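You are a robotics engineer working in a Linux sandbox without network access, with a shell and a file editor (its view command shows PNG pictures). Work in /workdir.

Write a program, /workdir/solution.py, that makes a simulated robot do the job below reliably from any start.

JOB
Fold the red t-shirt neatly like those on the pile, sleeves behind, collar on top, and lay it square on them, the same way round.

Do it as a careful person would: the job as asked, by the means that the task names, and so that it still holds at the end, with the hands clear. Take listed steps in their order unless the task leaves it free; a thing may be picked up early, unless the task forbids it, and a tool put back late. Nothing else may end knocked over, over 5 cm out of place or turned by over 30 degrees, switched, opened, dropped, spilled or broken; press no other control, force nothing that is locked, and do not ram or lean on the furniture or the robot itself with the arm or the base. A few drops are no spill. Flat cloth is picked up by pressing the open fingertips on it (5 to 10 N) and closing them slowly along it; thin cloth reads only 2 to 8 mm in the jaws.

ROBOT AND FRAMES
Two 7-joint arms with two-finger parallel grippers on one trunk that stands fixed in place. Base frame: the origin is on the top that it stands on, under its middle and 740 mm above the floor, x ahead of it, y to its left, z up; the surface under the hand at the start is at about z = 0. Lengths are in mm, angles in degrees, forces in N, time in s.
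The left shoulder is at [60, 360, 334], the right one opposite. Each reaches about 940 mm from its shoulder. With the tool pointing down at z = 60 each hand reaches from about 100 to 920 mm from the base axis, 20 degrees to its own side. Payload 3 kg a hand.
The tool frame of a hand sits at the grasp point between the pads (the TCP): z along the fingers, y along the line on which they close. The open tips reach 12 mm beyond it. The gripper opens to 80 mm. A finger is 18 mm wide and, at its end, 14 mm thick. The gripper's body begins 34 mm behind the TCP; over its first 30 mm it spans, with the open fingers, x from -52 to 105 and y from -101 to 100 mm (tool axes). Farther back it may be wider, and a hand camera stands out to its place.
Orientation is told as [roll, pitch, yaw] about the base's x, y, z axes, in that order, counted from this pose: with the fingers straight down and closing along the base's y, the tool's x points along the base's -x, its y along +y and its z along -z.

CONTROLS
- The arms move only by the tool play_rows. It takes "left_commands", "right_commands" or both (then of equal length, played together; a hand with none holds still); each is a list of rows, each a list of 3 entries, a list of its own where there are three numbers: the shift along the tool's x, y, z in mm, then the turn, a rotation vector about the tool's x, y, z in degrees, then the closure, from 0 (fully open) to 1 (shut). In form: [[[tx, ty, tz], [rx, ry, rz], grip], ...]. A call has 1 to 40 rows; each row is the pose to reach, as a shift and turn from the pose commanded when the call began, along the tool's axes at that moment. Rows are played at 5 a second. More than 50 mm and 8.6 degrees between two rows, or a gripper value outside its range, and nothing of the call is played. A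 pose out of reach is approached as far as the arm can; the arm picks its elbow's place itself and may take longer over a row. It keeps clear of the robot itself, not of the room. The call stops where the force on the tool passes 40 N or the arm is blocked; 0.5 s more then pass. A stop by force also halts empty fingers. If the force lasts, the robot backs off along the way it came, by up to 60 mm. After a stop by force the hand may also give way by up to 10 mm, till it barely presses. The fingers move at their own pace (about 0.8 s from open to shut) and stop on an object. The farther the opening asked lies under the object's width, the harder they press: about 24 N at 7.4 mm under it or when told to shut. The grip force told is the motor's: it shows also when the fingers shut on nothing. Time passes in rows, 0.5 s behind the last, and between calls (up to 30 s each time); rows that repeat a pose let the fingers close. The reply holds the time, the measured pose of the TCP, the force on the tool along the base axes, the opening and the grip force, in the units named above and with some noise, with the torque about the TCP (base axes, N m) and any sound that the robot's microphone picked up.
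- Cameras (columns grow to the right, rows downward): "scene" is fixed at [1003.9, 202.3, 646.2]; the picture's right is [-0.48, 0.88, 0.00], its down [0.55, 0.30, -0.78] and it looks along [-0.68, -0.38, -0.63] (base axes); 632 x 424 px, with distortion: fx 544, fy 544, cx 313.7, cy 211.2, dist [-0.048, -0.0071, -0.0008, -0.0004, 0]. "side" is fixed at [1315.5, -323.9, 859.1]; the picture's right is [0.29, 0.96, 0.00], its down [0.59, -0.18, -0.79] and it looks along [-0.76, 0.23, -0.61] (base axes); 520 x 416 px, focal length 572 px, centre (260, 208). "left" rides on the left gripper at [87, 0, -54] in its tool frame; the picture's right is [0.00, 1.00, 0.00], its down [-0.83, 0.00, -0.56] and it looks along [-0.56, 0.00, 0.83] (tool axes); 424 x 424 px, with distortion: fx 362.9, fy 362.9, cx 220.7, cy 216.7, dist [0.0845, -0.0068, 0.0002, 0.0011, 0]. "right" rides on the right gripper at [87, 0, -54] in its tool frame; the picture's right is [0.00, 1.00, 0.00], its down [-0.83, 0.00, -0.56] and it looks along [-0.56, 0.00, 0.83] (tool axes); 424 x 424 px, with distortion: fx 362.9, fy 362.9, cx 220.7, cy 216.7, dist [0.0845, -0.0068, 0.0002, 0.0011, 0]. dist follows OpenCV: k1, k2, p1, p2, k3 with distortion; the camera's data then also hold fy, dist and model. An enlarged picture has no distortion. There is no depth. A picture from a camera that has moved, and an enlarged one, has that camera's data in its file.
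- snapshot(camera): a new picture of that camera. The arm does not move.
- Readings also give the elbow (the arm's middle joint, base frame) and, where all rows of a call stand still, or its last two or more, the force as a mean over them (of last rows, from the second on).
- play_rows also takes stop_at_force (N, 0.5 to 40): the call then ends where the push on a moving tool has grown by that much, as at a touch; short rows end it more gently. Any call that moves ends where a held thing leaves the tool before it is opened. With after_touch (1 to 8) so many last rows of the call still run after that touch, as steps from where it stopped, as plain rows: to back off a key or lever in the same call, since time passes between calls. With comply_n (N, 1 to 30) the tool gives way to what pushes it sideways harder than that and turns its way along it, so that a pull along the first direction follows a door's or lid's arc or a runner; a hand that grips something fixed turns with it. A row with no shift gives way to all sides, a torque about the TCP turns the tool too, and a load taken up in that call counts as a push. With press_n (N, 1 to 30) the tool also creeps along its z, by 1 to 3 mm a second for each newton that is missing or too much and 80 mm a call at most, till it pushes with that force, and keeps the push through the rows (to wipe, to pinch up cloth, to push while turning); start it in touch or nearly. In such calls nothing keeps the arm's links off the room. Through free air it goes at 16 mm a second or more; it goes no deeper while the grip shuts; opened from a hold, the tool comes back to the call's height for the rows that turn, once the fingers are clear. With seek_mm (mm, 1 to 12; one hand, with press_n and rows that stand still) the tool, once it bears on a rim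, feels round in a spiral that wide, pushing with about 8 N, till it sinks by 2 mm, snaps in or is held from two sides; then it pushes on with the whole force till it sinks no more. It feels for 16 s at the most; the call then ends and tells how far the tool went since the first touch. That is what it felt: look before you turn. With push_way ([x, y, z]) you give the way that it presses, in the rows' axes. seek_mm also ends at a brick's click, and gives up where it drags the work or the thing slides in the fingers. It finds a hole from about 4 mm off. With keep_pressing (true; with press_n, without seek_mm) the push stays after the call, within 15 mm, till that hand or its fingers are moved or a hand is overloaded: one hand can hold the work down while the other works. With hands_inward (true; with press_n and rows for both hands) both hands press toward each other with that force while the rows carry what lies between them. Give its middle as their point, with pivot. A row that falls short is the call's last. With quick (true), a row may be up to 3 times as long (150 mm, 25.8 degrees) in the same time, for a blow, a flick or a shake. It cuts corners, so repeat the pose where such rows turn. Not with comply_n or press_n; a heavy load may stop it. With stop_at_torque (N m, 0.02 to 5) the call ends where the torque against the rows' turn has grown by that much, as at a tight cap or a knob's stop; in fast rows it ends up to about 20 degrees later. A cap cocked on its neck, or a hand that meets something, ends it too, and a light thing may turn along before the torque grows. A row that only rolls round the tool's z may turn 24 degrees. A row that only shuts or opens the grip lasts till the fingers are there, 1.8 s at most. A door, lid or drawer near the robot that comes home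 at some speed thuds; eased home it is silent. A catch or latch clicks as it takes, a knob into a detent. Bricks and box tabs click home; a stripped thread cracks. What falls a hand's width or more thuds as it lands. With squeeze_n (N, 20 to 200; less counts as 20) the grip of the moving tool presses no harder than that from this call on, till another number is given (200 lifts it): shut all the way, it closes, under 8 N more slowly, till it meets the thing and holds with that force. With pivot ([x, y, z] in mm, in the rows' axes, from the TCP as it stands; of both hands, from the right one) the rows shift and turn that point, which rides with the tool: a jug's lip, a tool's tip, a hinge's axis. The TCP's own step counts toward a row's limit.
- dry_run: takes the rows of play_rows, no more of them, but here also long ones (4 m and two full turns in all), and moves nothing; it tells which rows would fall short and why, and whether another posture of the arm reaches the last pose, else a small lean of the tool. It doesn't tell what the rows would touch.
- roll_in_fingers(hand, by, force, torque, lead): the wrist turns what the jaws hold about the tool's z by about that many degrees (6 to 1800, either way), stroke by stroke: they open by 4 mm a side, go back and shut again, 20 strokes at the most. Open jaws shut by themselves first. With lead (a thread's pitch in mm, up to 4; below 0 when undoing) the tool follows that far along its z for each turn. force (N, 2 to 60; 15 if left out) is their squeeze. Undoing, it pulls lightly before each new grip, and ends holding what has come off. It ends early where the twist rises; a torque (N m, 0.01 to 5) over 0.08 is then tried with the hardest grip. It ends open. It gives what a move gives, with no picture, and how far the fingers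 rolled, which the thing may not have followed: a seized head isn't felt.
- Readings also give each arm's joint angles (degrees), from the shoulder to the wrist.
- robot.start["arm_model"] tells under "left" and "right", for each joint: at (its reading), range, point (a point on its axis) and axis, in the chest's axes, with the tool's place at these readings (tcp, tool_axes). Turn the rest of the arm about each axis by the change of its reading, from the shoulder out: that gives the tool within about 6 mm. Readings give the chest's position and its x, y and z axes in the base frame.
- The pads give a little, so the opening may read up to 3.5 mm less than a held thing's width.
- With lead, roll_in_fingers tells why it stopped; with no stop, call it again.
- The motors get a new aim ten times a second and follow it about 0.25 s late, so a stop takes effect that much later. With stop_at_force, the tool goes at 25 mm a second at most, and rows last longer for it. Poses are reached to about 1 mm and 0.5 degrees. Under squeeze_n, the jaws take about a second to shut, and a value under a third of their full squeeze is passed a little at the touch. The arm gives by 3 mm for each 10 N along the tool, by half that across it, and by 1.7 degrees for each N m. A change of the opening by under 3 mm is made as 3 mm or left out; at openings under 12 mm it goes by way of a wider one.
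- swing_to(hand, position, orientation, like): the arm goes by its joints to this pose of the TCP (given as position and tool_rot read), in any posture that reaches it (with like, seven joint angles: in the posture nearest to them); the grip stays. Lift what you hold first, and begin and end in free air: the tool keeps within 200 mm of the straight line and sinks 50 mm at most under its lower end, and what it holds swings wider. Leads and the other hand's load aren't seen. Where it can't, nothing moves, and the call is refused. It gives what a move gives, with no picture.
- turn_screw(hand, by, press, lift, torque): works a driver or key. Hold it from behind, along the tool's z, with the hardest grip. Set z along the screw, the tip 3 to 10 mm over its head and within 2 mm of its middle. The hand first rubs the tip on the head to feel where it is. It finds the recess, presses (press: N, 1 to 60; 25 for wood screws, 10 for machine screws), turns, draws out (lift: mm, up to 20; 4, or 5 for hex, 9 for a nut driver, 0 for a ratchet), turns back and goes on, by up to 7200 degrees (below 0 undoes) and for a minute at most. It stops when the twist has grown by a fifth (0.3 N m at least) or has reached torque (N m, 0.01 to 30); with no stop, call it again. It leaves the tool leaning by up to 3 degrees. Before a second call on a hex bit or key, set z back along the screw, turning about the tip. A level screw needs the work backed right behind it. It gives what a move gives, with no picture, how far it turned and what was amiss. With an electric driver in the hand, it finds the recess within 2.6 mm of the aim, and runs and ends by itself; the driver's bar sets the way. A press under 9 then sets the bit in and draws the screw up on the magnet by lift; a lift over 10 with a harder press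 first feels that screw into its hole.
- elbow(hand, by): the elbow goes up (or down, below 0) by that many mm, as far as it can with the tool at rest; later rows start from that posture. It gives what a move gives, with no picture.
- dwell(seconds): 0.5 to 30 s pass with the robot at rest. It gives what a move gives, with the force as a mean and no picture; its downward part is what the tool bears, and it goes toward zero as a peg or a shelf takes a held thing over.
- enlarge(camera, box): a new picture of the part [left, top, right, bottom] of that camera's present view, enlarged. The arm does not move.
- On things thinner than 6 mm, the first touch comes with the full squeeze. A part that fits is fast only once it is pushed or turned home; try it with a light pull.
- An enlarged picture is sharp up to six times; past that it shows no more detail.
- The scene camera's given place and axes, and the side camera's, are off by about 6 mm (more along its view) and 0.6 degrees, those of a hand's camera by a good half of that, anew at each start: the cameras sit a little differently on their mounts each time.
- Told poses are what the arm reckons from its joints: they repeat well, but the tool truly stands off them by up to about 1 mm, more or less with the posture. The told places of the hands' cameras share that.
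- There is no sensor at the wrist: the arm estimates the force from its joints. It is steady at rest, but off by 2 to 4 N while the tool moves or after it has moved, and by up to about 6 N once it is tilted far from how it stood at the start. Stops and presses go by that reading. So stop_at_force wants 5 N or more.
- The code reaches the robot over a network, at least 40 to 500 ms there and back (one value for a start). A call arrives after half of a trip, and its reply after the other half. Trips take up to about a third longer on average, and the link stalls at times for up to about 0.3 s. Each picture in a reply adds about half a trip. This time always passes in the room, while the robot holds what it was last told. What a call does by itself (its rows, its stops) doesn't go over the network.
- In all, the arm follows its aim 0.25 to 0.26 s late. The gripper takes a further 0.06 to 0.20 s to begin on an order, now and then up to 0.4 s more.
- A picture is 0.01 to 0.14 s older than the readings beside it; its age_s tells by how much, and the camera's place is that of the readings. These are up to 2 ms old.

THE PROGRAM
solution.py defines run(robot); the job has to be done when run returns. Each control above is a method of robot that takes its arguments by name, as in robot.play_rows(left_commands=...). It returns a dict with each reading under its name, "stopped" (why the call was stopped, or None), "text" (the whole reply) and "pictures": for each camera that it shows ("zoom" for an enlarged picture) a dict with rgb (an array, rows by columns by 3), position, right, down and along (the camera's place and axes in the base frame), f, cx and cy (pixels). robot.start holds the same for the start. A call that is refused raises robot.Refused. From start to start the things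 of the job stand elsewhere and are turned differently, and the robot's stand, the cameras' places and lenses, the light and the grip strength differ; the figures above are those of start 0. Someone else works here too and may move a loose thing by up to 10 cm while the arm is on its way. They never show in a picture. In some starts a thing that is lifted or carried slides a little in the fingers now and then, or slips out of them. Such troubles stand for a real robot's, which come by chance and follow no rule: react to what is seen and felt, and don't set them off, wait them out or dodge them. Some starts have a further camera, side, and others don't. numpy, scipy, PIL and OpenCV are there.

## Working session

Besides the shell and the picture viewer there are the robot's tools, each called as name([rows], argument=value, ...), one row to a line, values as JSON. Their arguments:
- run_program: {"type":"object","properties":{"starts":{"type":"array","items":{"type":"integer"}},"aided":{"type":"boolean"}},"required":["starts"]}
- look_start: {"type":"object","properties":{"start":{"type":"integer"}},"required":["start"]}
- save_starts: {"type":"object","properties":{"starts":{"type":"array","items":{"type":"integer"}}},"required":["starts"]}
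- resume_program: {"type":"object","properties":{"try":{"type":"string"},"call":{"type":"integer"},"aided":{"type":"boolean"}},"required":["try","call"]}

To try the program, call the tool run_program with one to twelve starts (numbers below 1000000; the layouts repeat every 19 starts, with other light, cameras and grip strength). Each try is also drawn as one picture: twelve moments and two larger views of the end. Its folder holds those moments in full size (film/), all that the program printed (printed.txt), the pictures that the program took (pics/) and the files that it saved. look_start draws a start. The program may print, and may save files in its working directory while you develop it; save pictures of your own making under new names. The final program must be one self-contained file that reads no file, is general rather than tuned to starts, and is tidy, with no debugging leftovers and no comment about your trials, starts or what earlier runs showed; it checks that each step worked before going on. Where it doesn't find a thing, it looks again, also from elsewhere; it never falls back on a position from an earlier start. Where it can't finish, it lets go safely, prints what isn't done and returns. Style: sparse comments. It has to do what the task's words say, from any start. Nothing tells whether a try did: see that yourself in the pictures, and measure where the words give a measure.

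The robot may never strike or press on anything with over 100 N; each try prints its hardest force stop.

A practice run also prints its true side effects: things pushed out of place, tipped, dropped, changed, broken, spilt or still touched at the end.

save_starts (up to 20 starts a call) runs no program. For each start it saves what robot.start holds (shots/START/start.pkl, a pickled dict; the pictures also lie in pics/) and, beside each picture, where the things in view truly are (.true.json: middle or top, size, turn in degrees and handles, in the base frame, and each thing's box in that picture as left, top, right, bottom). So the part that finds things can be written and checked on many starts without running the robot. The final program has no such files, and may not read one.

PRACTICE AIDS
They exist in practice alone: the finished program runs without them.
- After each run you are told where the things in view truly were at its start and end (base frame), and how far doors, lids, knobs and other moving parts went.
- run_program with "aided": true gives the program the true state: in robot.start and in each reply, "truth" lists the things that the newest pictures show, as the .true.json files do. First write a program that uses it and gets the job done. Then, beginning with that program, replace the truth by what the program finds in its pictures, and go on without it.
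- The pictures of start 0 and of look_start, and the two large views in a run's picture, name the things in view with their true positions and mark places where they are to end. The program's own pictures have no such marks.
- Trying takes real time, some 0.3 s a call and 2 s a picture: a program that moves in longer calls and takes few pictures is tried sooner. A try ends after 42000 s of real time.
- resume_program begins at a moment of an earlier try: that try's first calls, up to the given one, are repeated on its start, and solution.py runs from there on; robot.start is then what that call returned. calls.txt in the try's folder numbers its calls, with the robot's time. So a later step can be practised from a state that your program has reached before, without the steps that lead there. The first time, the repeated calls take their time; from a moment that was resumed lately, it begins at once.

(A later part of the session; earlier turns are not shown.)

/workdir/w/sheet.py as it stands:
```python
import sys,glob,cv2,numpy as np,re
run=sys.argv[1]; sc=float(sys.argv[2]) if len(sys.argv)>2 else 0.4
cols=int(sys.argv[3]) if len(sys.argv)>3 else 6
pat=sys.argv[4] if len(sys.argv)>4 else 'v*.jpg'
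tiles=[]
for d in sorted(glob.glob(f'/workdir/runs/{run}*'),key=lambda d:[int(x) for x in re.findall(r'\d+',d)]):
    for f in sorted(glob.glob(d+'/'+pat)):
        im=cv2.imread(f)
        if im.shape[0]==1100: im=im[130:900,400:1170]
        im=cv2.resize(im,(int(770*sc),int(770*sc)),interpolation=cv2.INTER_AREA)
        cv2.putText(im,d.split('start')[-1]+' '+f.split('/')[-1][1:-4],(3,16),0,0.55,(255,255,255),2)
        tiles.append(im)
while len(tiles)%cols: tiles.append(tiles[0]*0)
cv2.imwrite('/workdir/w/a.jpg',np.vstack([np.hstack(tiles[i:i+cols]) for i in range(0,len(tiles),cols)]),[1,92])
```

run_program(starts=[0,1,3,4,5,11,12,14,15,16,19,23], aided=true)

```text
start 0: the program ran to its end; ended at 74 s after 27 calls; force stops 2, the hardest at 98 N; side effects: none; picture: runs/004_start0/film.png
truly, at the start (base frame, mm): small red t-shirt middle [596.0, -58.0, 22.0], its own corners (two of the hem, then the upper outer ends) [[541.0, -66.0, 3.0], [601.0, -54.0, 2.0], [610.0, -127.0, 1.0], [586.0, 64.0, 2.0]], the middle of its top edge [650.0, -38.0, 2.0], 22% lying open; folded blue t-shirt middle [618.0, -447.0, 31.0], turned 1.0 degrees; folded green t-shirt middle [615.0, -449.0, 10.0], turned -1.0 degrees; green lead middle [395.0, 328.0, 11.0]; yellow lead middle [395.0, -388.0, 11.0]; red lead middle [395.0, -472.0, 11.0]; lead board middle [365.0, 370.0, 4.0], turned -90.0 degrees; cable board middle [365.0, -430.0, 4.0], turned -90.0 degrees; blue lead middle [395.0, 412.0, 11.0]; green plug middle [274.0, 307.0, 15.0], turned -90.0 degrees; green plug middle [274.0, 349.0, 15.0], turned -90.0 degrees; yellow plug middle [274.0, -367.0, 15.0], turned -90.0 degrees; blue plug middle [272.0, 391.0, 15.0], turned -90.0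 degrees; yellow plug middle [274.0, -409.0, 15.0], turned -90.0 degrees
truly, at the end (base frame, mm): small red t-shirt middle [309.0, -47.0, 9.0], its own corners (two of the hem, then the upper outer ends) [[477.0, -205.0, 3.0], [505.0, 91.0, 7.0], [257.0, 187.0, 10.0], [244.0, -248.0, 11.0]], the middle of its top edge [241.0, -26.0, 2.0], 71% lying open; yellow plug middle [274.0, -367.0, 15.0], turned -90.0 degrees; green lead middle [395.0, 328.0, 11.0]; blue lead middle [395.0, 412.0, 11.0]; yellow lead middle [395.0, -388.0, 11.0]; yellow plug middle [274.0, -409.0, 15.0], turned -90.0 degrees; lead board middle [365.0, 370.0, 4.0], turned -90.0 degrees; cable board middle [365.0, -430.0, 4.0], turned -90.0 degrees; red plug middle [274.0, -451.0, 15.0], turned -90.0 degrees; red lead middle [395.0, -472.0, 11.0]; red plug middle [274.0, -493.0, 15.0], turned -90.0 degrees; green plug middle [274.0, 349.0, 15.0], turned -90.0 degrees; blue plug middle [272.0, 391.0, 15.0], turned -90.0 degrees; blue plug middle [272.0, 433.0, 15.0], turned -90.0 degrees; folded blue t-shirt middle [618.0, -447.0, 31.0], turned 1.0 degrees; folded green t-shirt middle [615.0, -449.0, 10.0], turned -1.0 degrees

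start 1: the program ran to its end; ended at 74 s after 27 calls; force stops 0; side effects: none; picture: runs/004_start1/film.png
truly, at the start (base frame, mm): small red t-shirt middle [573.0, 31.0, 22.0], its own corners (two of the hem, then the upper outer ends) [[526.0, 1.0, 3.0], [576.0, 37.0, 2.0], [614.0, -26.0, 1.0], [514.0, 139.0, 2.0]], the middle of its top edge [614.0, 72.0, 2.0], 22% lying open; folded blue t-shirt middle [618.0, -347.0, 31.0], turned 1.0 degrees; folded green t-shirt middle [615.0, -349.0, 10.0], turned -1.0 degrees; yellow lead middle [395.0, -288.0, 11.0]; red lead middle [395.0, -372.0, 11.0]; green lead middle [395.0, 428.0, 11.0]; cable board middle [365.0, -330.0, 4.0], turned -90.0 degrees
truly, at the end (base frame, mm): small red t-shirt middle [344.0, 78.0, 10.0], its own corners (two of the hem, then the upper outer ends) [[490.0, -73.0, 6.0], [488.0, 227.0, 10.0], [292.0, 329.0, 13.0], [312.0, -135.0, 1.0]], the middle of its top edge [245.0, 86.0, 2.0], 57% lying open; green lead middle [395.0, 428.0, 11.0]; blue lead middle [395.0, 512.0, 11.0]; lead board middle [365.0, 470.0, 4.0], turned -90.0 degrees; green plug middle [274.0, 449.0, 15.0], turned -90.0 degrees; blue plug middle [272.0, 491.0, 15.0], turned -90.0 degrees; green plug middle [274.0, 407.0, 15.0], turned -90.0 degrees; blue plug middle [272.0, 533.0, 15.0], turned -90.0 degrees; red lead middle [395.0, -372.0, 11.0]; yellow lead middle [395.0, -288.0, 11.0]; cable board middle [365.0, -330.0, 4.0], turned -90.0 degrees; red plug middle [274.0, -351.0, 15.0], turned -90.0 degrees; yellow plug middle [274.0, -309.0, 15.0], turned -90.0 degrees; red plug middle [274.0, -393.0, 15.0], turned -90.0 degrees; yellow plug middle [274.0, -267.0, 15.0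], turned -90.0 degrees; folded blue t-shirt middle [618.0, -347.0, 31.0], turned 1.0 degrees

start 3: the program ran to its end; ended at 80 s after 27 calls; force stops 0; side effects: none; picture: runs/004_start3/film.png
truly, at the start (base frame, mm): small red t-shirt middle [569.0, -19.0, 22.0], its own corners (two of the hem, then the upper outer ends) [[519.0, -44.0, 3.0], [573.0, -13.0, 2.0], [604.0, -80.0, 1.0], [521.0, 94.0, 2.0]], the middle of its top edge [614.0, 17.0, 2.0], 22% lying open; folded blue t-shirt middle [568.0, -447.0, 31.0], turned 1.0 degrees; yellow lead middle [345.0, -388.0, 11.0]; folded green t-shirt middle [565.0, -449.0, 10.0], turned -1.0 degrees; cable board middle [315.0, -430.0, 4.0], turned -90.0 degrees; red lead middle [345.0, -472.0, 11.0]; yellow plug middle [224.0, -367.0, 15.0], turned -90.0 degrees; green lead middle [345.0, 328.0, 11.0]; yellow plug middle [224.0, -409.0, 15.0], turned -90.0 degrees; blue lead middle [345.0, 412.0, 11.0]; red plug middle [224.0, -451.0, 15.0], turned -90.0 degrees; lead board middle [315.0, 370.0, 4.0], turned -90.0 degrees; red plug middle [224.0, -493.0, 15.0], turned -90.0 degrees
truly, at the end (base frame, mm): small red t-shirt middle [311.0, -61.0, 13.0], its own corners (two of the hem, then the upper outer ends) [[446.0, -191.0, 2.0], [412.0, 127.0, 11.0], [267.0, 162.0, 1.0], [279.0, -307.0, 10.0]], the middle of its top edge [247.0, -78.0, 9.0], 48% lying open; blue lead middle [345.0, 412.0, 11.0]; green lead middle [345.0, 328.0, 11.0]; lead board middle [315.0, 370.0, 4.0], turned -90.0 degrees; yellow lead middle [345.0, -388.0, 11.0]; folded blue t-shirt middle [568.0, -447.0, 31.0], turned 1.0 degrees; red lead middle [345.0, -472.0, 11.0]; cable board middle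 [315.0, -430.0, 4.0], turned -90.0 degrees

start 4: the program ran to its end; ended at 67 s after 27 calls; force stops 1, the hardest at 585 N; side effects: kid tee is still touched; picture: runs/004_start4/film.png
truly, at the start (base frame, mm): small red t-shirt middle [557.0, -6.0, 22.0], its own corners (two of the hem, then the upper outer ends) [[502.0, -11.0, 3.0], [563.0, -2.0, 2.0], [567.0, -76.0, 1.0], [555.0, 117.0, 2.0]], the middle of its top edge [612.0, 11.0, 2.0], 22% lying open; green lead middle [395.0, 378.0, 11.0]; yellow lead middle [395.0, -338.0, 11.0]; lead board middle [365.0, 420.0, 4.0], turned -90.0 degrees; blue lead middle [395.0, 462.0, 11.0]; folded blue t-shirt middle [618.0, -397.0, 31.0], turned 1.0 degrees; green plug middle [274.0, 357.0, 15.0], turned -90.0 degrees; cable board middle [365.0, -380.0, 4.0], turned -90.0 degrees; folded green t-shirt middle [615.0, -399.0, 10.0], turned -1.0 degrees; yellow plug middle [274.0, -317.0, 15.0], turned -90.0 degrees; red lead middle [395.0, -422.0, 11.0]; green plug middle [274.0, 399.0, 15.0], turned -90.0 degrees; yellow plug middle [274.0, -359.0, 15.0], turned -90.0 degrees; blue plug middle [272.0, 441.0, 15.0], turned -90.0 degrees
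truly, at the end (base frame, mm): small red t-shirt middle [342.0, 15.0, 10.0], its own corners (two of the hem, then the upper outer ends) [[546.0, -125.0, 2.0], [501.0, 171.0, 2.0], [199.0, 213.0, 7.0], [195.0, -142.0, 7.0]], the middle of its top edge [262.0, 38.0, 12.0], 65% lying open; green plug middle [274.0, 357.0, 15.0], turned -90.0 degrees; yellow plug middle [274.0, -317.0, 15.0], turned -90.0 degrees; green plug middle [274.0, 399.0, 15.0], turned -90.0 degrees; yellow plug middle [274.0, -359.0, 15.0], turned -90.0 degrees; green lead middle [395.0, 378.0, 11.0]; blue plug middle [272.0, 441.0, 15.0], turned -90.0 degrees; lead board middle [365.0, 420.0, 4.0], turned -90.0 degrees; red plug middle [274.0, -401.0, 15.0], turned -90.0 degrees; yellow lead middle [395.0, -338.0, 11.0]; cable board middle [365.0, -380.0, 4.0], turned -90.0 degrees; blue plug middle [272.0, 483.0, 15.0], turned -90.0 degrees; red plug middle [274.0, -443.0, 15.0], turned -90.0 degrees; blue lead middle [395.0, 462.0, 11.0]; red lead middle [395.0, -422.0, 11.0]

start 5: the program ran to its end; ended at 96 s after 39 calls; force stops 1, the hardest at 200 N; side effects: kid tee is still touched; picture: runs/004_start5/film.png
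truly, at the start (base frame, mm): small red t-shirt middle [584.0, 42.0, 22.0], its own corners (two of the hem, then the upper outer ends) [[534.0, 18.0, 3.0], [588.0, 48.0, 2.0], [617.0, -20.0, 1.0], [538.0, 156.0, 2.0]], the middle of its top edge [629.0, 78.0, 2.0], 22% lying open; folded blue t-shirt middle [568.0, -397.0, 31.0], turned 1.0 degrees; folded green t-shirt middle [565.0, -399.0, 10.0], turned -1.0 degrees; green lead middle [345.0, 378.0, 11.0]; lead board middle [315.0, 420.0, 4.0], turned -90.0 degrees; blue lead middle [345.0, 462.0, 11.0]; yellow lead middle [345.0, -338.0, 11.0]; green plug middle [224.0, 357.0, 15.0], turned -90.0 degrees; green plug middle [224.0, 399.0, 15.0], turned -90.0 degrees; red lead middle [345.0, -422.0, 11.0]; blue plug middle [222.0, 441.0, 15.0], turned -90.0 degrees; cable board middle [315.0, -380.0, 4.0], turned -90.0 degrees
truly, at the end (base frame, mm): small red t-shirt middle [211.0, 27.0, 19.0], its own corners (two of the hem, then the upper outer ends) [[281.0, -57.0, 5.0], [186.0, 115.0, 15.0], [180.0, 177.0, 9.0], [154.0, 155.0, 3.0]], the middle of its top edge [341.0, 50.0, 2.0], 27% lying open; yellow plug middle [224.0, -317.0, 15.0], turned -90.0 degrees; green plug middle [224.0, 357.0, 15.0], turned -90.0 degrees; yellow plug middle [224.0, -359.0, 15.0], turned -90.0 degrees; green plug middle [224.0, 399.0, 15.0], turned -90.0 degrees; green lead middle [345.0, 378.0, 11.0]; yellow lead middle [345.0, -338.0, 11.0]; red plug middle [224.0, -401.0, 15.0], turned -90.0 degrees; lead board middle [315.0, 420.0, 4.0], turned -90.0 degrees; blue plug middle [222.0, 441.0, 15.0], turned -90.0 degrees; cable board middle [315.0, -380.0, 4.0], turned -90.0 degrees; red plug middle [224.0, -443.0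, 15.0], turned -90.0 degrees; blue plug middle [222.0, 483.0, 15.0], turned -90.0 degrees; blue lead middle [345.0, 462.0, 11.0]; red lead middle [345.0, -422.0, 11.0]

start 11: the program ran to its end; ended at 117 s after 39 calls; force stops 0; side effects: none; picture: runs/004_start11/film.png
truly, at the start (base frame, mm): small red t-shirt middle [576.0, -29.0, 22.0], its own corners (two of the hem, then the upper outer ends) [[529.0, -58.0, 3.0], [579.0, -23.0, 2.0], [616.0, -86.0, 1.0], [518.0, 80.0, 2.0]], the middle of its top edge [617.0, 12.0, 2.0], 22% lying open; folded blue t-shirt middle [618.0, -397.0, 31.0], turned 1.0 degrees; green lead middle [395.0, 378.0, 11.0]; folded green t-shirt middle [615.0, -399.0, 10.0], turned -1.0 degrees; lead board middle [365.0, 420.0, 4.0], turned -90.0 degrees; blue lead middle [395.0, 462.0, 11.0]; yellow lead middle [395.0, -338.0, 11.0]
truly, at the end (base frame, mm): small red t-shirt middle [279.0, -30.0, 11.0], its own corners (two of the hem, then the upper outer ends) [[300.0, -174.0, 2.0], [462.0, 15.0, 2.0], [299.0, 221.0, 7.0], [278.0, -216.0, 1.0]], the middle of its top edge [326.0, 32.0, 2.0], 49% lying open; blue lead middle [395.0, 462.0, 11.0]; green lead middle [395.0, 378.0, 11.0]; lead board middle [365.0, 420.0, 4.0], turned -90.0 degrees; blue plug middle [272.0, 441.0, 15.0], turned -90.0 degrees; yellow lead middle [395.0, -338.0, 11.0]; green plug middle [274.0, 399.0, 15.0], turned -90.0 degrees; red lead middle [395.0, -422.0, 11.0]; cable board middle [365.0, -380.0, 4.0], turned -90.0 degrees; yellow plug middle [274.0, -359.0, 15.0], turned -90.0 degrees; red plug middle [274.0, -401.0, 15.0], turned -90.0 degrees; green plug middle [274.0, 357.0, 15.0], turned -90.0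 degrees; yellow plug middle [274.0, -317.0, 15.0], turned -90.0 degrees; red plug middle [274.0, -443.0, 15.0], turned -90.0 degrees; folded blue t-shirt middle [618.0, -397.0, 31.0], turned 1.0 degrees; folded green t-shirt middle [615.0, -399.0, 10.0], turned -1.0 degrees

start 12: the program ran to its end; ended at 100 s after 39 calls; force stops 2, the hardest at 59 N; side effects: none; picture: runs/004_start12/film.png
truly, at the start (base frame, mm): small red t-shirt middle [567.0, -66.0, 22.0], its own corners (two of the hem, then the upper outer ends) [[514.0, -82.0, 3.0], [572.0, -61.0, 2.0], [591.0, -132.0, 1.0], [540.0, 54.0, 2.0]], the middle of its top edge [618.0, -38.0, 2.0], 22% lying open; folded blue t-shirt middle [572.0, -468.0, 31.0], turned 1.0 degrees; folded green t-shirt middle [569.0, -470.0, 10.0], turned -2.0 degrees; yellow lead middle [345.0, -388.0, 11.0]; red lead middle [345.0, -472.0, 11.0]; cable board middle [315.0, -430.0, 4.0], turned -90.0 degrees; green lead middle [345.0, 328.0, 11.0]; blue lead middle [345.0, 412.0, 11.0]; lead board middle [315.0, 370.0, 4.0], turned -90.0 degrees
truly, at the end (base frame, mm): small red t-shirt middle [299.0, 21.0, 14.0], its own corners (two of the hem, then the upper outer ends) [[286.0, 293.0, 14.0], [244.0, 70.0, 5.0], [355.0, -169.0, 11.0], [391.0, 69.0, 1.0]], the middle of its top edge [272.0, -144.0, 2.0], 32% lying open; blue lead middle [345.0, 412.0, 11.0]; green lead middle [345.0, 328.0, 11.0]; lead board middle [315.0, 370.0, 4.0], turned -90.0 degrees; folded blue t-shirt middle [572.0, -468.0, 31.0], turned 1.0 degrees; yellow lead middle [345.0, -388.0, 11.0]

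start 14: the program ran to its end; ended at 104 s after 39 calls; force stops 1, the hardest at 145 N; side effects: none; picture: runs/004_start14/film.png
truly, at the start (base frame, mm): small red t-shirt middle [590.0, -123.0, 22.0], its own corners (two of the hem, then the upper outer ends) [[553.0, -164.0, 3.0], [591.0, -116.0, 2.0], [644.0, -166.0, 1.0], [504.0, -35.0, 2.0]], the middle of its top edge [618.0, -72.0, 2.0], 22% lying open; green lead middle [395.0, 278.0, 11.0]; folded blue t-shirt middle [618.0, -505.0, 31.0], turned -1.0 degrees; yellow lead middle [395.0, -438.0, 11.0]; folded green t-shirt middle [616.0, -507.0, 10.0], turned -4.0 degrees; lead board middle [365.0, 320.0, 4.0], turned -90.0 degrees; blue lead middle [395.0, 362.0, 11.0]; green plug middle [274.0, 257.0, 15.0], turned -90.0 degrees; green plug middle [274.0, 299.0, 15.0], turned -90.0 degrees; cable board middle [365.0, -480.0, 4.0], turned -90.0 degrees; red lead middle [395.0, -522.0, 11.0]; blue plug middle [272.0, 341.0, 15.0], turned -90.0 degrees; yellow plug middle [274.0, -417.0, 15.0], turned -90.0 degrees
truly, at the end (base frame, mm): small red t-shirt middle [467.0, -143.0, 13.0], its own corners (two of the hem, then the upper outer ends) [[316.0, 42.0, 9.0], [472.0, 11.0, 2.0], [609.0, -224.0, 7.0], [316.0, -67.0, 7.0]], the middle of its top edge [474.0, -264.0, 2.0], 46% lying open; blue lead middle [395.0, 362.0, 11.0]; green lead middle [395.0, 278.0, 11.0]; lead board middle [365.0, 320.0, 4.0], turned -90.0 degrees; yellow lead middle [395.0, -438.0, 11.0]; blue plug middle [272.0, 383.0, 15.0], turned -90.0 degrees; blue plug middle [272.0, 341.0, 15.0], turned -90.0 degrees; cable board middle [365.0, -480.0, 4.0], turned -90.0 degrees; red lead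 middle [395.0, -522.0, 11.0]; yellow plug middle [274.0, -417.0, 15.0], turned -90.0 degrees; yellow plug middle [274.0, -459.0, 15.0], turned -90.0 degrees; green plug middle [274.0, 299.0, 15.0], turned -90.0 degrees; red plug middle [274.0, -501.0, 15.0], turned -90.0 degrees; folded blue t-shirt middle [618.0, -505.0, 31.0], turned -1.0 degrees

start 15: the program ran to its end; ended at 107 s after 39 calls; force stops 1, the hardest at 153 N; side effects: none; picture: runs/004_start15/film.png
truly, at the start (base frame, mm): small red t-shirt middle [610.0, -70.0, 22.0], its own corners (two of the hem, then the upper outer ends) [[560.0, -95.0, 3.0], [614.0, -64.0, 2.0], [644.0, -131.0, 1.0], [564.0, 44.0, 2.0]], the middle of its top edge [655.0, -34.0, 2.0], 22% lying open; yellow lead middle [395.0, -438.0, 11.0]; folded blue t-shirt middle [621.0, -496.0, 31.0], turned 2.0 degrees; cable board middle [365.0, -480.0, 4.0], turned -90.0 degrees; folded green t-shirt middle [617.0, -497.0, 10.0], turned -1.0 degrees; red lead middle [395.0, -522.0, 11.0]; yellow plug middle [274.0, -417.0, 15.0], turned -90.0 degrees; yellow plug middle [274.0, -459.0, 15.0], turned -90.0 degrees; green lead middle [395.0, 278.0, 11.0]; red plug middle [274.0, -501.0, 15.0], turned -90.0 degrees; red plug middle [274.0, -543.0, 15.0], turned -90.0 degrees
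truly, at the end (base frame, mm): small red t-shirt middle [323.0, -193.0, 16.0], its own corners (two of the hem, then the upper outer ends) [[331.0, 9.0, 2.0], [346.0, -57.0, 2.0], [335.0, -313.0, 1.0], [322.0, -151.0, 1.0]], the middle of its top edge [300.0, -352.0, 15.0], 36% lying open; blue lead middle [395.0, 362.0, 11.0]; green lead middle [395.0, 278.0, 11.0]; lead board middle [365.0, 320.0, 4.0], turned -90.0 degrees; yellow lead middle [395.0, -438.0, 11.0]; blue plug middle [272.0, 383.0, 15.0], turned -90.0 degrees; cable board middle [365.0, -480.0, 4.0], turned -90.0 degrees; yellow plug middle [274.0, -417.0, 15.0], turned -90.0 degrees; red lead middle [395.0, -522.0, 11.0]; blue plug middle [272.0, 341.0, 15.0], turned -90.0 degrees; yellow plug middle [274.0, -459.0, 15.0], turned -90.0 degrees; red plug middle [274.0, -501.0, 15.0], turned -90.0 degrees; green plug middle [274.0, 299.0, 15.0], turned -90.0 degrees; folded blue t-shirt middle [621.0, -496.0, 31.0], turned 2.0 degrees; red plug middle [274.0, -543.0, 15.0], turned -90.0 degrees

start 16: the program ran to its end; ended at 99 s after 39 calls; force stops 1, the hardest at 74 N; side effects: none; picture: runs/004_start16/film.png
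truly, at the start (base frame, mm): small red t-shirt middle [612.0, 82.0, 22.0], its own corners (two of the hem, then the upper outer ends) [[566.0, 52.0, 3.0], [615.0, 88.0, 2.0], [654.0, 26.0, 1.0], [552.0, 189.0, 2.0]], the middle of its top edge [652.0, 124.0, 2.0], 22% lying open; green lead middle [395.0, 428.0, 11.0]; folded blue t-shirt middle [618.0, -347.0, 31.0], turned 1.0 degrees; folded green t-shirt middle [615.0, -349.0, 10.0], turned -1.0 degrees; lead board middle [365.0, 470.0, 4.0], turned -90.0 degrees; blue lead middle [395.0, 512.0, 11.0]; yellow lead middle [395.0, -288.0, 11.0]; green plug middle [274.0, 407.0, 15.0], turned -90.0 degrees
truly, at the end (base frame, mm): small red t-shirt middle [334.0, 93.0, 13.0], its own corners (two of the hem, then the upper outer ends) [[466.0, -91.0, 2.0], [479.0, 231.0, 7.0], [326.0, 346.0, 11.0], [304.0, -116.0, 8.0]], the middle of its top edge [343.0, 107.0, 6.0], 52% lying open; green lead middle [395.0, 428.0, 11.0]; blue lead middle [395.0, 512.0, 11.0]; lead board middle [365.0, 470.0, 4.0], turned -90.0 degrees; green plug middle [274.0, 449.0, 15.0], turned -90.0 degrees; blue plug middle [272.0, 491.0, 15.0], turned -90.0 degrees; green plug middle [274.0, 407.0, 15.0], turned -90.0 degrees; red lead middle [395.0, -372.0, 11.0]; blue plug middle [272.0, 533.0, 15.0], turned -90.0 degrees; yellow lead middle [395.0, -288.0, 11.0]; cable board middle [365.0, -330.0, 4.0], turned -90.0 degrees; red plug middle [274.0, -351.0, 15.0], turned -90.0 degrees; yellow plug middle [274.0, -309.0, 15.0], turned -90.0 degrees; red plug middle [274.0, -393.0, 15.0], turned -90.0 degrees; yellow plug middle [274.0, -267.0, 15.0], turned -90.0 degrees; folded blue t-shirt middle [618.0, -347.0, 31.0], turned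 1.0 degrees

start 19: the program ran to its end; ended at 115 s after 39 calls; force stops 2, the hardest at 122 N; side effects: none; picture: runs/004_start19/film.png
truly, at the start (base frame, mm): small red t-shirt middle [596.0, -58.0, 22.0], its own corners (two of the hem, then the upper outer ends) [[541.0, -66.0, 3.0], [601.0, -54.0, 2.0], [610.0, -127.0, 1.0], [586.0, 64.0, 2.0]], the middle of its top edge [650.0, -38.0, 2.0], 22% lying open; folded blue t-shirt middle [618.0, -447.0, 31.0], turned 1.0 degrees; folded green t-shirt middle [615.0, -449.0, 10.0], turned -1.0 degrees; yellow lead middle [395.0, -388.0, 11.0]; red lead middle [395.0, -472.0, 11.0]; cable board middle [365.0, -430.0, 4.0], turned -90.0 degrees; green lead middle [395.0, 328.0, 11.0]; yellow plug middle [274.0, -367.0, 15.0], turned -90.0 degrees; yellow plug middle [274.0, -409.0, 15.0], turned -90.0 degrees; lead board middle [365.0, 370.0, 4.0], turned -90.0 degrees; blue lead middle [395.0, 412.0, 11.0]; red plug middle [274.0, -451.0, 15.0], turned -90.0 degrees
truly, at the end (base frame, mm): small red t-shirt middle [288.0, -67.0, 11.0], its own corners (two of the hem, then the upper outer ends) [[346.0, -203.0, 5.0], [488.0, -44.0, 2.0], [251.0, 159.0, 7.0], [286.0, -240.0, 1.0]], the middle of its top edge [313.0, 14.0, 2.0], 56% lying open; yellow plug middle [274.0, -367.0, 15.0], turned -90.0 degrees; green lead middle [395.0, 328.0, 11.0]; blue lead middle [395.0, 412.0, 11.0]; yellow lead middle [395.0, -388.0, 11.0]; yellow plug middle [274.0, -409.0, 15.0], turned -90.0 degrees; lead board middle [365.0, 370.0, 4.0], turned -90.0 degrees; cable board middle [365.0, -430.0, 4.0], turned -90.0 degrees; green plug middle [274.0, 349.0, 15.0], turned -90.0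 degrees; green plug middle [274.0, 307.0, 15.0], turned -90.0 degrees; blue plug middle [272.0, 391.0, 15.0], turned -90.0 degrees; blue plug middle [272.0, 433.0, 15.0], turned -90.0 degrees; folded blue t-shirt middle [618.0, -447.0, 31.0], turned 1.0 degrees; folded green t-shirt middle [615.0, -449.0, 10.0], turned -1.0 degrees

start 23: the program ran to its end; ended at 88 s after 39 calls; force stops 0; side effects: none; picture: runs/004_start23/film.png
truly, at the start (base frame, mm): small red t-shirt middle [557.0, -6.0, 22.0], its own corners (two of the hem, then the upper outer ends) [[502.0, -11.0, 3.0], [563.0, -2.0, 2.0], [567.0, -76.0, 1.0], [555.0, 117.0, 2.0]], the middle of its top edge [612.0, 11.0, 2.0], 22% lying open; folded blue t-shirt middle [618.0, -397.0, 31.0], turned 1.0 degrees; folded green t-shirt middle [615.0, -399.0, 10.0], turned -1.0 degrees; green lead middle [395.0, 378.0, 11.0]; yellow lead middle [395.0, -338.0, 11.0]; blue lead middle [395.0, 462.0, 11.0]; lead board middle [365.0, 420.0, 4.0], turned -90.0 degrees
truly, at the end (base frame, mm): small red t-shirt middle [322.0, 44.0, 9.0], its own corners (two of the hem, then the upper outer ends) [[270.0, 241.0, 2.0], [295.0, 148.0, 7.0], [279.0, -137.0, 28.0], [544.0, 116.0, 4.0]], the middle of its top edge [415.0, -111.0, 2.0], 64% lying open; blue lead middle [395.0, 462.0, 11.0]; green lead middle [395.0, 378.0, 11.0]; lead board middle [365.0, 420.0, 4.0], turned -90.0 degrees; yellow plug middle [274.0, -317.0, 15.0], turned -90.0 degrees; yellow plug middle [274.0, -359.0, 15.0], turned -90.0 degrees; yellow lead middle [395.0, -338.0, 11.0]; cable board middle [365.0, -380.0, 4.0], turned -90.0 degrees; red plug middle [274.0, -401.0, 15.0], turned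 -90.0 degrees; red lead middle [395.0, -422.0, 11.0]; red plug middle [274.0, -443.0, 15.0], turned -90.0 degrees; green plug middle [274.0, 399.0, 15.0], turned -90.0 degrees; green plug middle [274.0, 357.0, 15.0], turned -90.0 degrees; folded blue t-shirt middle [618.0, -397.0, 31.0], turned 1.0 degrees; folded green t-shirt middle [615.0, -399.0, 10.0], turned -1.0 degrees
```

```bash
cd /workdir; python3 w/sheet.py 004 0.33 8; cut -c1-420 runs/004_start4/log.txt; for s in 0 5 12 14 15 16 19; do echo S$s; grep -i "stopped" runs/004_start$s/log.txt | grep -v "as much as was asked" | sed -E 's/\[\[.*\]\] \[[^]]*\]//' | cut -c1-330; done; tail -qn1 runs/004_start*/log.txt | cut -c1-30
```

```text
k 1 kind 2 mode 0
== down real 16 t 6.0 [([329.6, 399.5, 330.3], 79.9, [1, 0, 1]), ([548.0, 101.7, 21.3], 30.3, [-1, -1, 16])] [[502, -11, 2], [563, -2, 2], [567, -76, 1], [556, 118, 1]] [613, 11, 2] 0.22 65.0 
== shut0 real 175 t 11.8 [([329.6, 399.5, 330.3], 79.9, [1, 0, 1]), ([549.1, 100.6, 21.2], 2.7, [-1, -3, 17])] [[501, -7, 1], [563, 0, 2], [567, -75, 1], [554, 126, 6]] [613, 15, 3] 0.22 64.0 
== up real 250 t 15.8 [([329.6, 399.5, 330.2], 79.9, [1, 0, 2]), ([324.1, 177.4, 456.7], 2.4, [0, 0, -2])] [[291, 122, 273], [313, 159, 102], [276, 272, 52], [249, 122, 293]] [368, 141, 176] 0.13 453.0 ['right hand out of reach, approached as far as the arm can: row 11 (row 11: the arm would meet the other arm; short by 40.0 mm and 3.0 degrees)']
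== shake real 290 t 18.1 [([330.4, 399.1, 329.6], 79.9, [-1, 0, 2]), ([324.2, 177.2, 456.2], 2.4, [0, -1, -4])] [[258, 163, 273], [295, 159, 95], [264, 237, 41], [250, 184, 280]] [292, 111, 173] 0.09 452.0 
== lay real 388 t 22.3 [([330.4, 399.1, 329.5], 79.9, [-1, 0, 2]), ([599.4, -200.9, 21.5], 2.4, [0, -1, -2])] [[444, -135, 39], [459, 37, 2], [383, 123, 14], [467, -108, 55]] [448, -53, 1] 0.32 56.0 
== look real 433 t None [] [[442, -134, 40], [458, 38, 2], [383, 124, 14], [466, -104, 53]] [448, -53, 1] 0.32 55.0 
== down real 491 t 38.7 [([399.4, 107.5, 15.0], 30.3, [-1, 0, 5]), ([485.1, -91.6, 22.3], 29.6, [-3, -3, 24])] [[446, -125, 25], [458, 36, 2], [380, 123, 6], [468, -103, 9]] [448, -53, 1] 0.32 46.0 
== shut0 real 576 t 40.8 [([399.3, 107.7, 15.0], 3.1, [-3, 1, 5]), ([485.8, -91.6, 22.0], 2.0, [-2, -3, 21])] [[461, -111, 25], [459, 36, 2], [388, 124, 10], [481, -98, 8]] [449, -52, 1] 0.3 46.0 
== up real 698 t 45.3 [([530.0, 119.0, 480.3], 3.1, [-1, 1, 1]), ([530.3, -79.3, 479.6], 1.7, [1, -2, -2])] [[498, -122, 111], [562, 145, 145], [525, 138, 474], [520, -76, 466]] [478, 38, 283] 0.17 482.0 
== stretch real 772 t 49.5 [([530.2, 195.6, 479.6], 3.1, [-1, 1, 1]), ([531.5, -155.6, 479.6], 1.7, [0, -2, 0])] [[525, -115, 110], [546, 181, 141], [525, 215, 474], [521, -152, 466]] [492, 38, 355] 0.2 481.0 ["stopped in row 3 (left hand): the force on the tool changed by as much as was asked; the commanded pose now lies on the row's line, as far along as the tool got"]
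== up real 798 t 50.8 [([630.0, 188.0, 480.1], 3.1, [-2, 0, -1]), ([630.4, -149.4, 480.6], 1.7, [0, 0, -2])] [[655, -116, 111], [673, 180, 143], [624, 208, 474], [620, -146, 467]] [603, 38, 343] 0.2 482.0 
== shake real 843 t 53.1 [([629.8, 187.9, 479.8], 3.1, [-2, -1, -1]), ([628.5, -148.3, 480.3], 1.7, [0, 1, -3])] [[620, -119, 109], [642, 181, 139], [624, 207, 474], [618, -144, 466]] [601, 35, 333] 0.21 481.0 
== lay real 982 t 59.8 [([197.4, 190.0, 23.4], 3.1, [-1, -1, 3]), ([198.4, -147.9, 22.8], 1.7, [0, 0, -1])] [[546, -125, 2], [501, 171, 2], [193, 209, 18], [188, -145, 9]] [259, 37, 10] 0.66 54.0 
== look real 1050 t None [] [[546, -125, 2], [501, 171, 2], [189, 209, 8], [195, -142, 7]] [261, 38, 12] 0.66 51.0 
S0
== down real 512 t 41.4 [([490.5, 68.5, 16.2], 30.0, [0, 0, 6]), ([500.2, -226.7, 22.8], 20.4, [0, 0, 0])]  0.33 43.0 ['stops so far: 1, the hardest at 98 N', 'stopped in row 4 (left hand): the force on the tool passed its limit at 98 N (the readings are from after the stop); the commanded pose is now the measured one']
S5
S12
== down real 428 t 37.8 [([330.0, 400.0, 330.0], 79.9, [0, 1, 0]), ([385.6, 60.6, 17.9], 30.0, [-2, 1, 3])]  0.31 49.0 ['stops so far: 1, the hardest at 48 N', 'stopped in row 4 (right hand): the force on the tool passed its limit at 48 N (the readings are from after the stop); the commanded pose is now the measured one']
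== down real 845 t 66.4 [([306.0, 79.2, 15.8], 29.6, [-1, 1, 4]), ([543.8, -244.1, 18.2], 30.0, [-2, 1, 5])]  0.36 41.0 ['stops so far: 2, the hardest at 59 N', 'stopped in row 4 (left hand): the force on the tool passed its limit at 59 N (the readings are from after the stop); the commanded pose is now the measured one']
S14
== down real 900 t 68.6 [([336.2, 66.4, 13.7], 30.4, [0, 1, 1]), ([584.3, -299.9, 37.4], 29.7, [-1, 0, 0])]  0.45 38.0 ['stops so far: 1, the hardest at 145 N', 'stopped in row 3 (left hand): the force on the tool passed its limit at 145 N (the readings are from after the stop); the commanded pose is now the measured one']
S15
== down real 952 t 74.9 [([415.7, 20.1, 15.1], 29.4, [-2, 1, 6]), ([595.9, -307.5, 36.7], 29.8, [-2, 1, 1])]  0.35 56.0 ['stops so far: 1, the hardest at 153 N', 'stopped in row 3 (left hand): the force on the tool passed its limit at 153 N (the readings are from after the stop); the commanded pose is now the measured one']
S16
== down real 900 t 67.8 [([325.1, 183.6, 15.0], 30.1, [-4, -1, 2]), ([596.0, -137.2, 15.6], 29.8, [-1, 2, 2])]  0.4 42.0 ['stops so far: 1, the hardest at 74 N', 'stopped in row 4 (right hand): the force on the tool passed its limit at 74 N (the readings are from after the stop); the commanded pose is now the measured one']
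S19
== down real 752 t 80.9 [([432.8, 56.9, 16.0], 30.3, [3, 0, 4]), ([580.5, -247.5, 25.6], 29.6, [0, 0, 0])]  0.29 46.0 ['stops so far: 1, the hardest at 122 N', 'stopped in row 3 (left hand): the force on the tool passed its limit at 122 N (the readings are from after the stop); the commanded pose is now the measured one']
== look real 1073 t None [] [[
== look real 1012 t None [] [[
== look real 1389 t None [] [[
== look real 1346 t None [] [[
== look real 1058 t None [] [[
== look real 1357 t None [] [[
== look real 1334 t None [] [[
== look real 1276 t None [] [[
== look real 1220 t None [] [[
== look real 1147 t None [] [[
== look real 1050 t None [] [[
== look real 1338 t None [] [[
```

View /workdir/w/a.jpg

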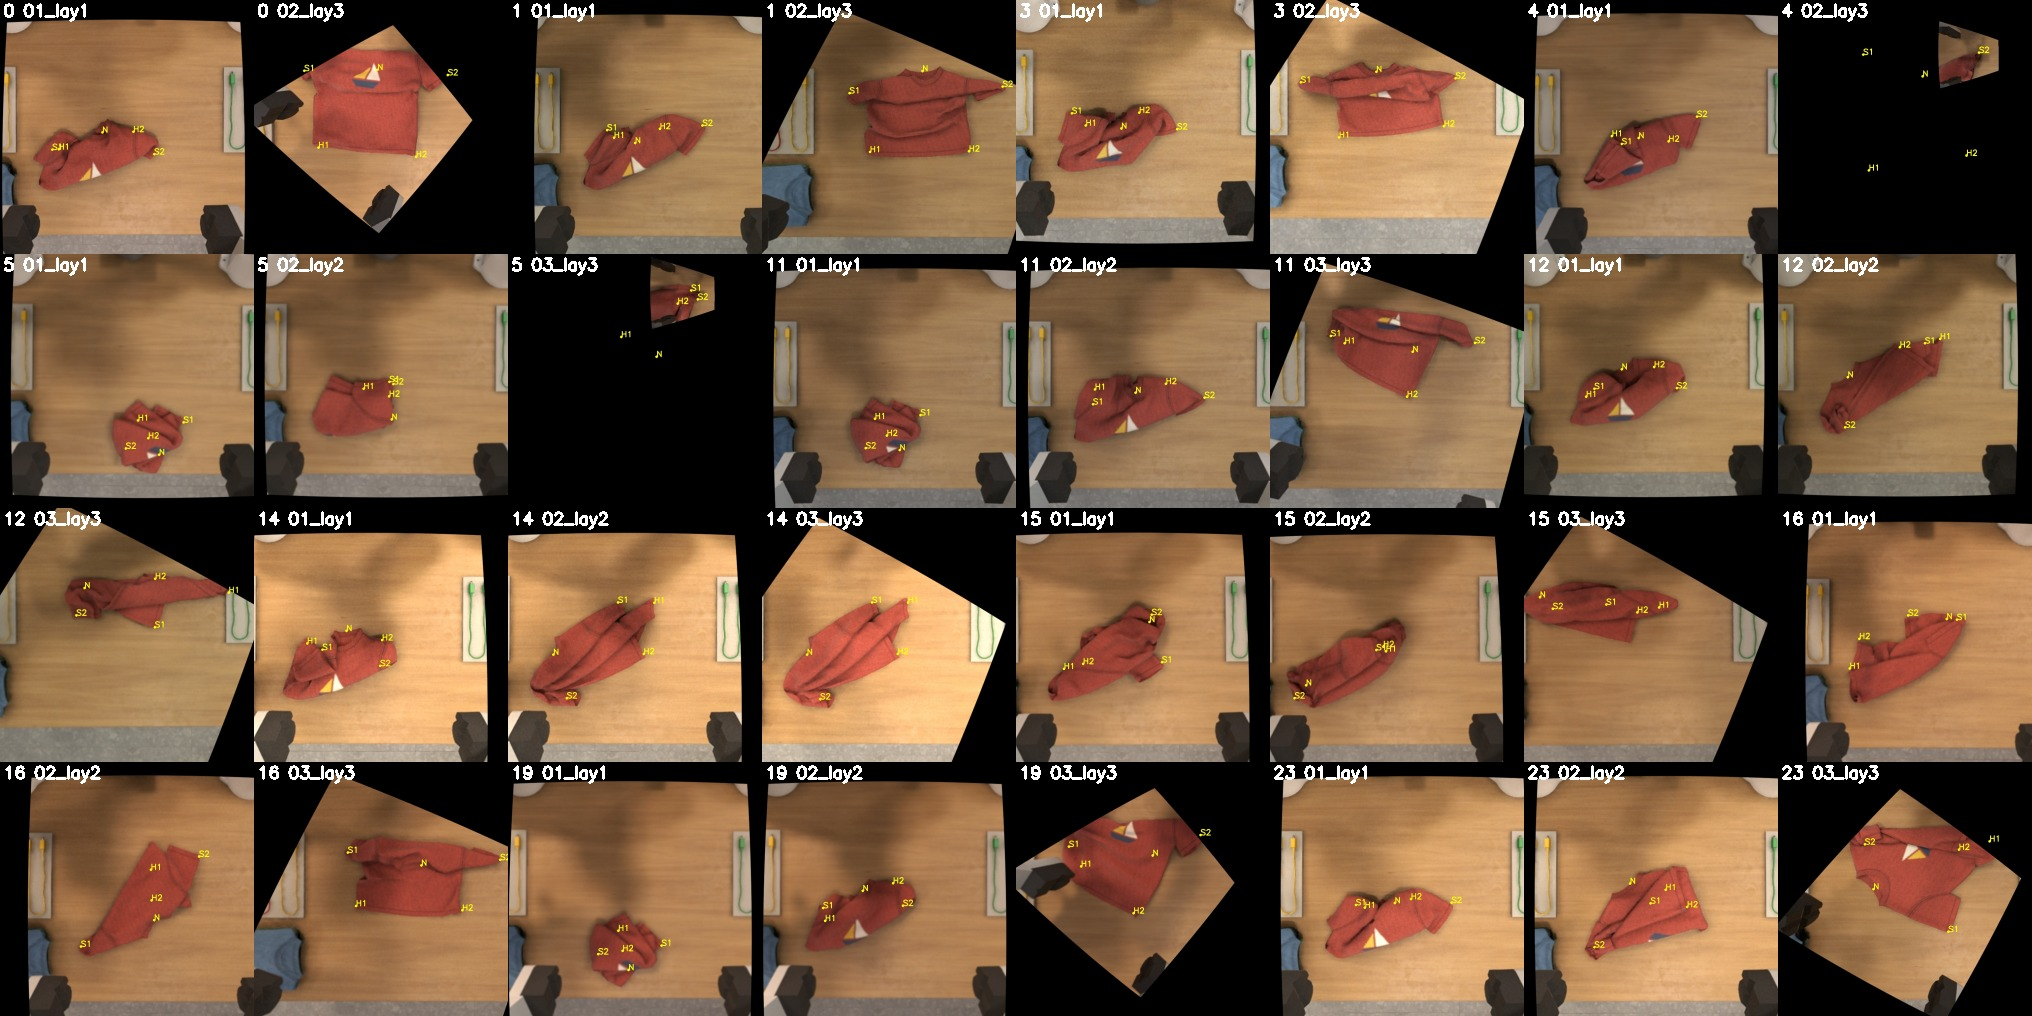

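View /workdir/runs/004_start4/film.png

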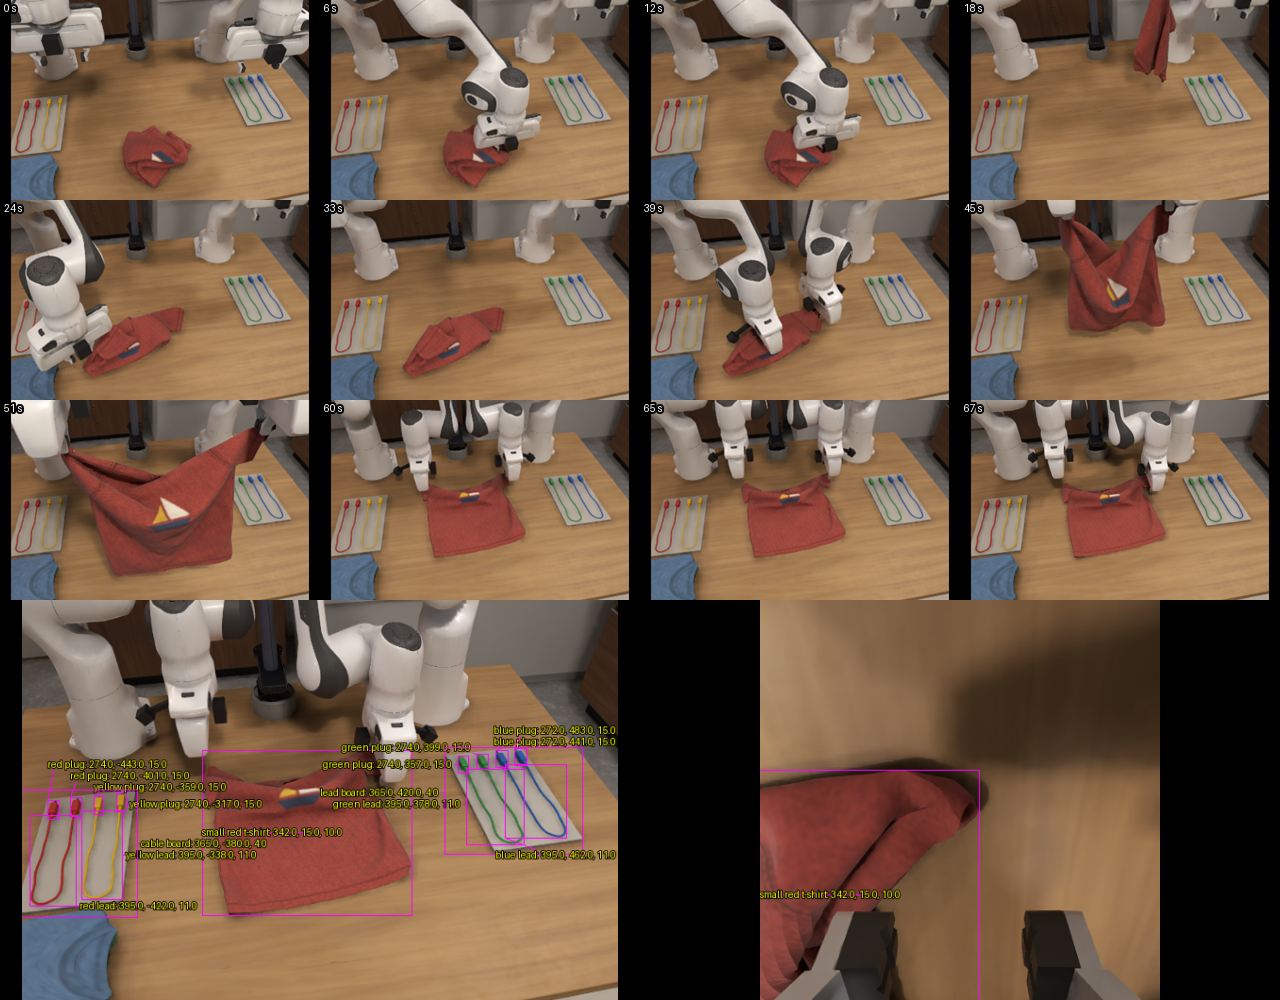

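```bash
cd /workdir && tail -7 runs/004_start4/calls.txt; cat runs/004_start4/pics/*left.json | tail -c 270; echo; for s in 1 3 5 11 19; do echo S$s; sed -E 's/\[\[.*\]\] \[[^]]*\]//' runs/004_start$s/log.txt | grep -E "down|shut|lay|stretch" | cut -c1-210; done | head -30
```

```text
21 53.1 s play_rows
22 53.4 s snapshot
23 59.8 s play_rows
24 63.4 s play_rows
25 64.9 s play_rows
26 65.1 s snapshot
27 66.8 s play_rows
osition": [199.9, 275.2, 100.5], "right": [1.0, 0.0058, -0.0049], "down": [0.0075, -0.8276, 0.5612], "along": [-0.0008, -0.5613, -0.8276], "f": 362.9, "cx": 220.7, "cy": 216.7, "fy": 362.9, "dist": [0.0845, -0.0068, 0.0002, 0.0011, 0], "model": "radial", "age_s": 0.054}
S1
== down real 29 t 7.6 [([330.7, 400.2, 330.4], 79.9, [1, 0, 1]), ([516.6, 120.5, 22.4], 30.4, [-2, -3, 8])]  0.22 65.0 
== shut1 real 182 t 13.6 [([330.8, 400.2, 330.4], 79.9, [1, 0, 1]), ([517.0, 119.7, 22.3], 4.0, [0, -2, 6])]  0.22 64.0 
== lay real 388 t 24.9 [([330.7, 400.3, 330.6], 79.9, [0, 0, 0]), ([599.9, -149.5, 21.4], 3.0, [-1, -1, -1])]  0.32 61.0 
== down real 450 t 38.4 [([419.9, 170.7, 16.7], 30.0, [2, 0, 2]), ([445.6, -95.5, 17.5], 30.0, [-3, 0, 4])]  0.33 55.0 
== shut1 real 612 t 44.4 [([420.9, 169.9, 14.4], 4.0, [1, 1, 7]), ([447.2, -95.7, 17.0], 4.6, [0, -1, 7])]  0.31 55.0 
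== stretch real 788 t 53.3 [([532.1, 297.9, 476.2], 4.0, [0, -3, 1]), ([531.9, -157.5, 476.0], 4.0, [0, 2, -3])]  0.19 478.0 ["stopped in row 3 (left hand): the force on the tool changed by as much as was asked
== lay real 976 t 64.0 [([311.9, 290.4, 140.6], 4.0, [1, -1, 0]), ([308.0, -150.6, 136.4], 4.0, [-1, 0, -4])]  0.51 138.0 ["left hand out of reach, approached as far as the arm can: row 12 (row 12: the arm woul
S3
== down real 15 t 6.4 [([329.8, 399.3, 329.8], 80.0, [-1, 0, 0]), ([522.3, 76.3, 22.6], 29.8, [-1, 0, 10])]  0.22 65.0 
== shut2 real 183 t 13.0 [([329.9, 399.3, 329.7], 80.0, [0, 0, 0]), ([521.6, 75.5, 22.4], 3.4, [2, -2, 7])]  0.23 64.0 
== lay real 418 t 25.1 [([329.9, 399.3, 329.7], 80.0, [0, 0, 0]), ([549.4, -248.9, 20.6], 3.2, [-2, 0, 1])]  0.34 61.0 
== down real 478 t 39.9 [([413.9, 67.0, 16.3], 30.0, [0, 1, 1]), ([392.8, -222.1, 16.0], 30.0, [-1, 0, 3])]  0.34 52.0 
== shut2 real 686 t 46.9 [([414.4, 66.4, 15.1], 3.8, [-1, 1, 7]), ([394.0, -221.9, 15.4], 4.4, [1, 1, 8])]  0.34 49.0 
== stretch real 888 t 56.3 [([479.3, 204.5, 478.2], 3.6, [0, 0, 0]), ([481.0, -264.6, 477.4], 4.2, [-1, 2, 0])]  0.24 477.0 ["stopped in row 4 (right hand): the force on the tool changed by as much as was asked
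== lay real 1106 t 67.7 [([285.7, 197.4, 164.1], 3.6, [-1, 0, 1]), ([291.3, -256.5, 171.2], 4.2, [-1, 2, -1])]  0.42 167.0 ['right hand out of reach, approached as far as the arm can: row 11 (row 11: joint 2, 4
S5
== down real 16 t 6.5 [([329.8, 400.1, 330.1], 80.0, [1, 0, -1]), ([669.2, 68.1, 17.3], 29.4, [1, 0, 3])]  0.22 60.0 
== shut1 real 155 t 12.4 [([329.9, 399.9, 330.1], 80.0, [1, -1, -1]), ([669.5, 68.3, 16.9], 1.2, [-1, 0, 7])]  0.22 59.0 
== lay real 196 t 22.1 [([330.0, 399.9, 330.1], 80.0, [1, -1, -1]), ([549.8, -201.9, 22.2], 0.9, [0, 1, 0])]  0.22 60.0 
== down real 237 t 36.0 [([330.0, 399.7, 330.3], 80.0, [0, -1, 1]), ([589.4, 128.9, 23.1], 29.8, [-1, 1, 9])]  0.22 60.0 
== shut1 real 302 t 38.0 [([330.1, 399.7, 330.2], 80.0, [0, -2, 1]), ([589.0, 128.0, 22.7], 4.0, [1, 0, 8])]  0.22 60.0 
== lay real 547 t 49.4 [([330.1, 399.7, 330.2], 80.0, [-1, 0, -2]), ([549.8, -199.7, 21.1], 3.7, [-1, 4, 6])]  0.24 56.0 
== down real 651 t 64.3 [([430.9, 3.2, 17.0], 30.1, [0, 1, 4]), ([546.4, -194.6, 17.9], 29.8, [0, 0, 10])]  0.25 50.0 
== shut1 real 854 t 70.2 [([430.9, 2.1, 16.8], 4.7, [0, 1, 7]), ([546.8, -194.4, 18.1], 3.1, [0, 0, 7])]  0.23 48.0 
== stretch real 1020 t 76.3 [([482.0, 157.5, 476.3], 4.3, [-1, -2, -1]), ([477.9, -116.9, 478.2], 1.6, [0, 4, 2])]  0.19 474.0 ["stopped in row 1 (left hand): the force on the tool changed by as much as was ask
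== lay real 1303 t 89.7 [([150.0, 149.1, 22.2], 4.3, [0, -1, 0]), ([158.9, -108.4, 28.7], 1.6, [2, 2, 1])]  0.25 53.0 ['right hand out of reach, approached as far as the arm can: row 16 (row 16: the arm would m
S11
== down real 18 t 7.7 [([330.2, 399.9, 329.3], 80.0, [0, 0, -1]), ([657.7, 7.6, 17.1], 29.8, [0, -1, 4])]  0.22 60.0 
== shut2 real 181 t 14.4 [([330.2, 399.8, 329.3], 80.0, [0, 0, -1]), ([658.1, 7.9, 16.7], 1.3, [0, 0, 7])]  0.22 59.0 
```

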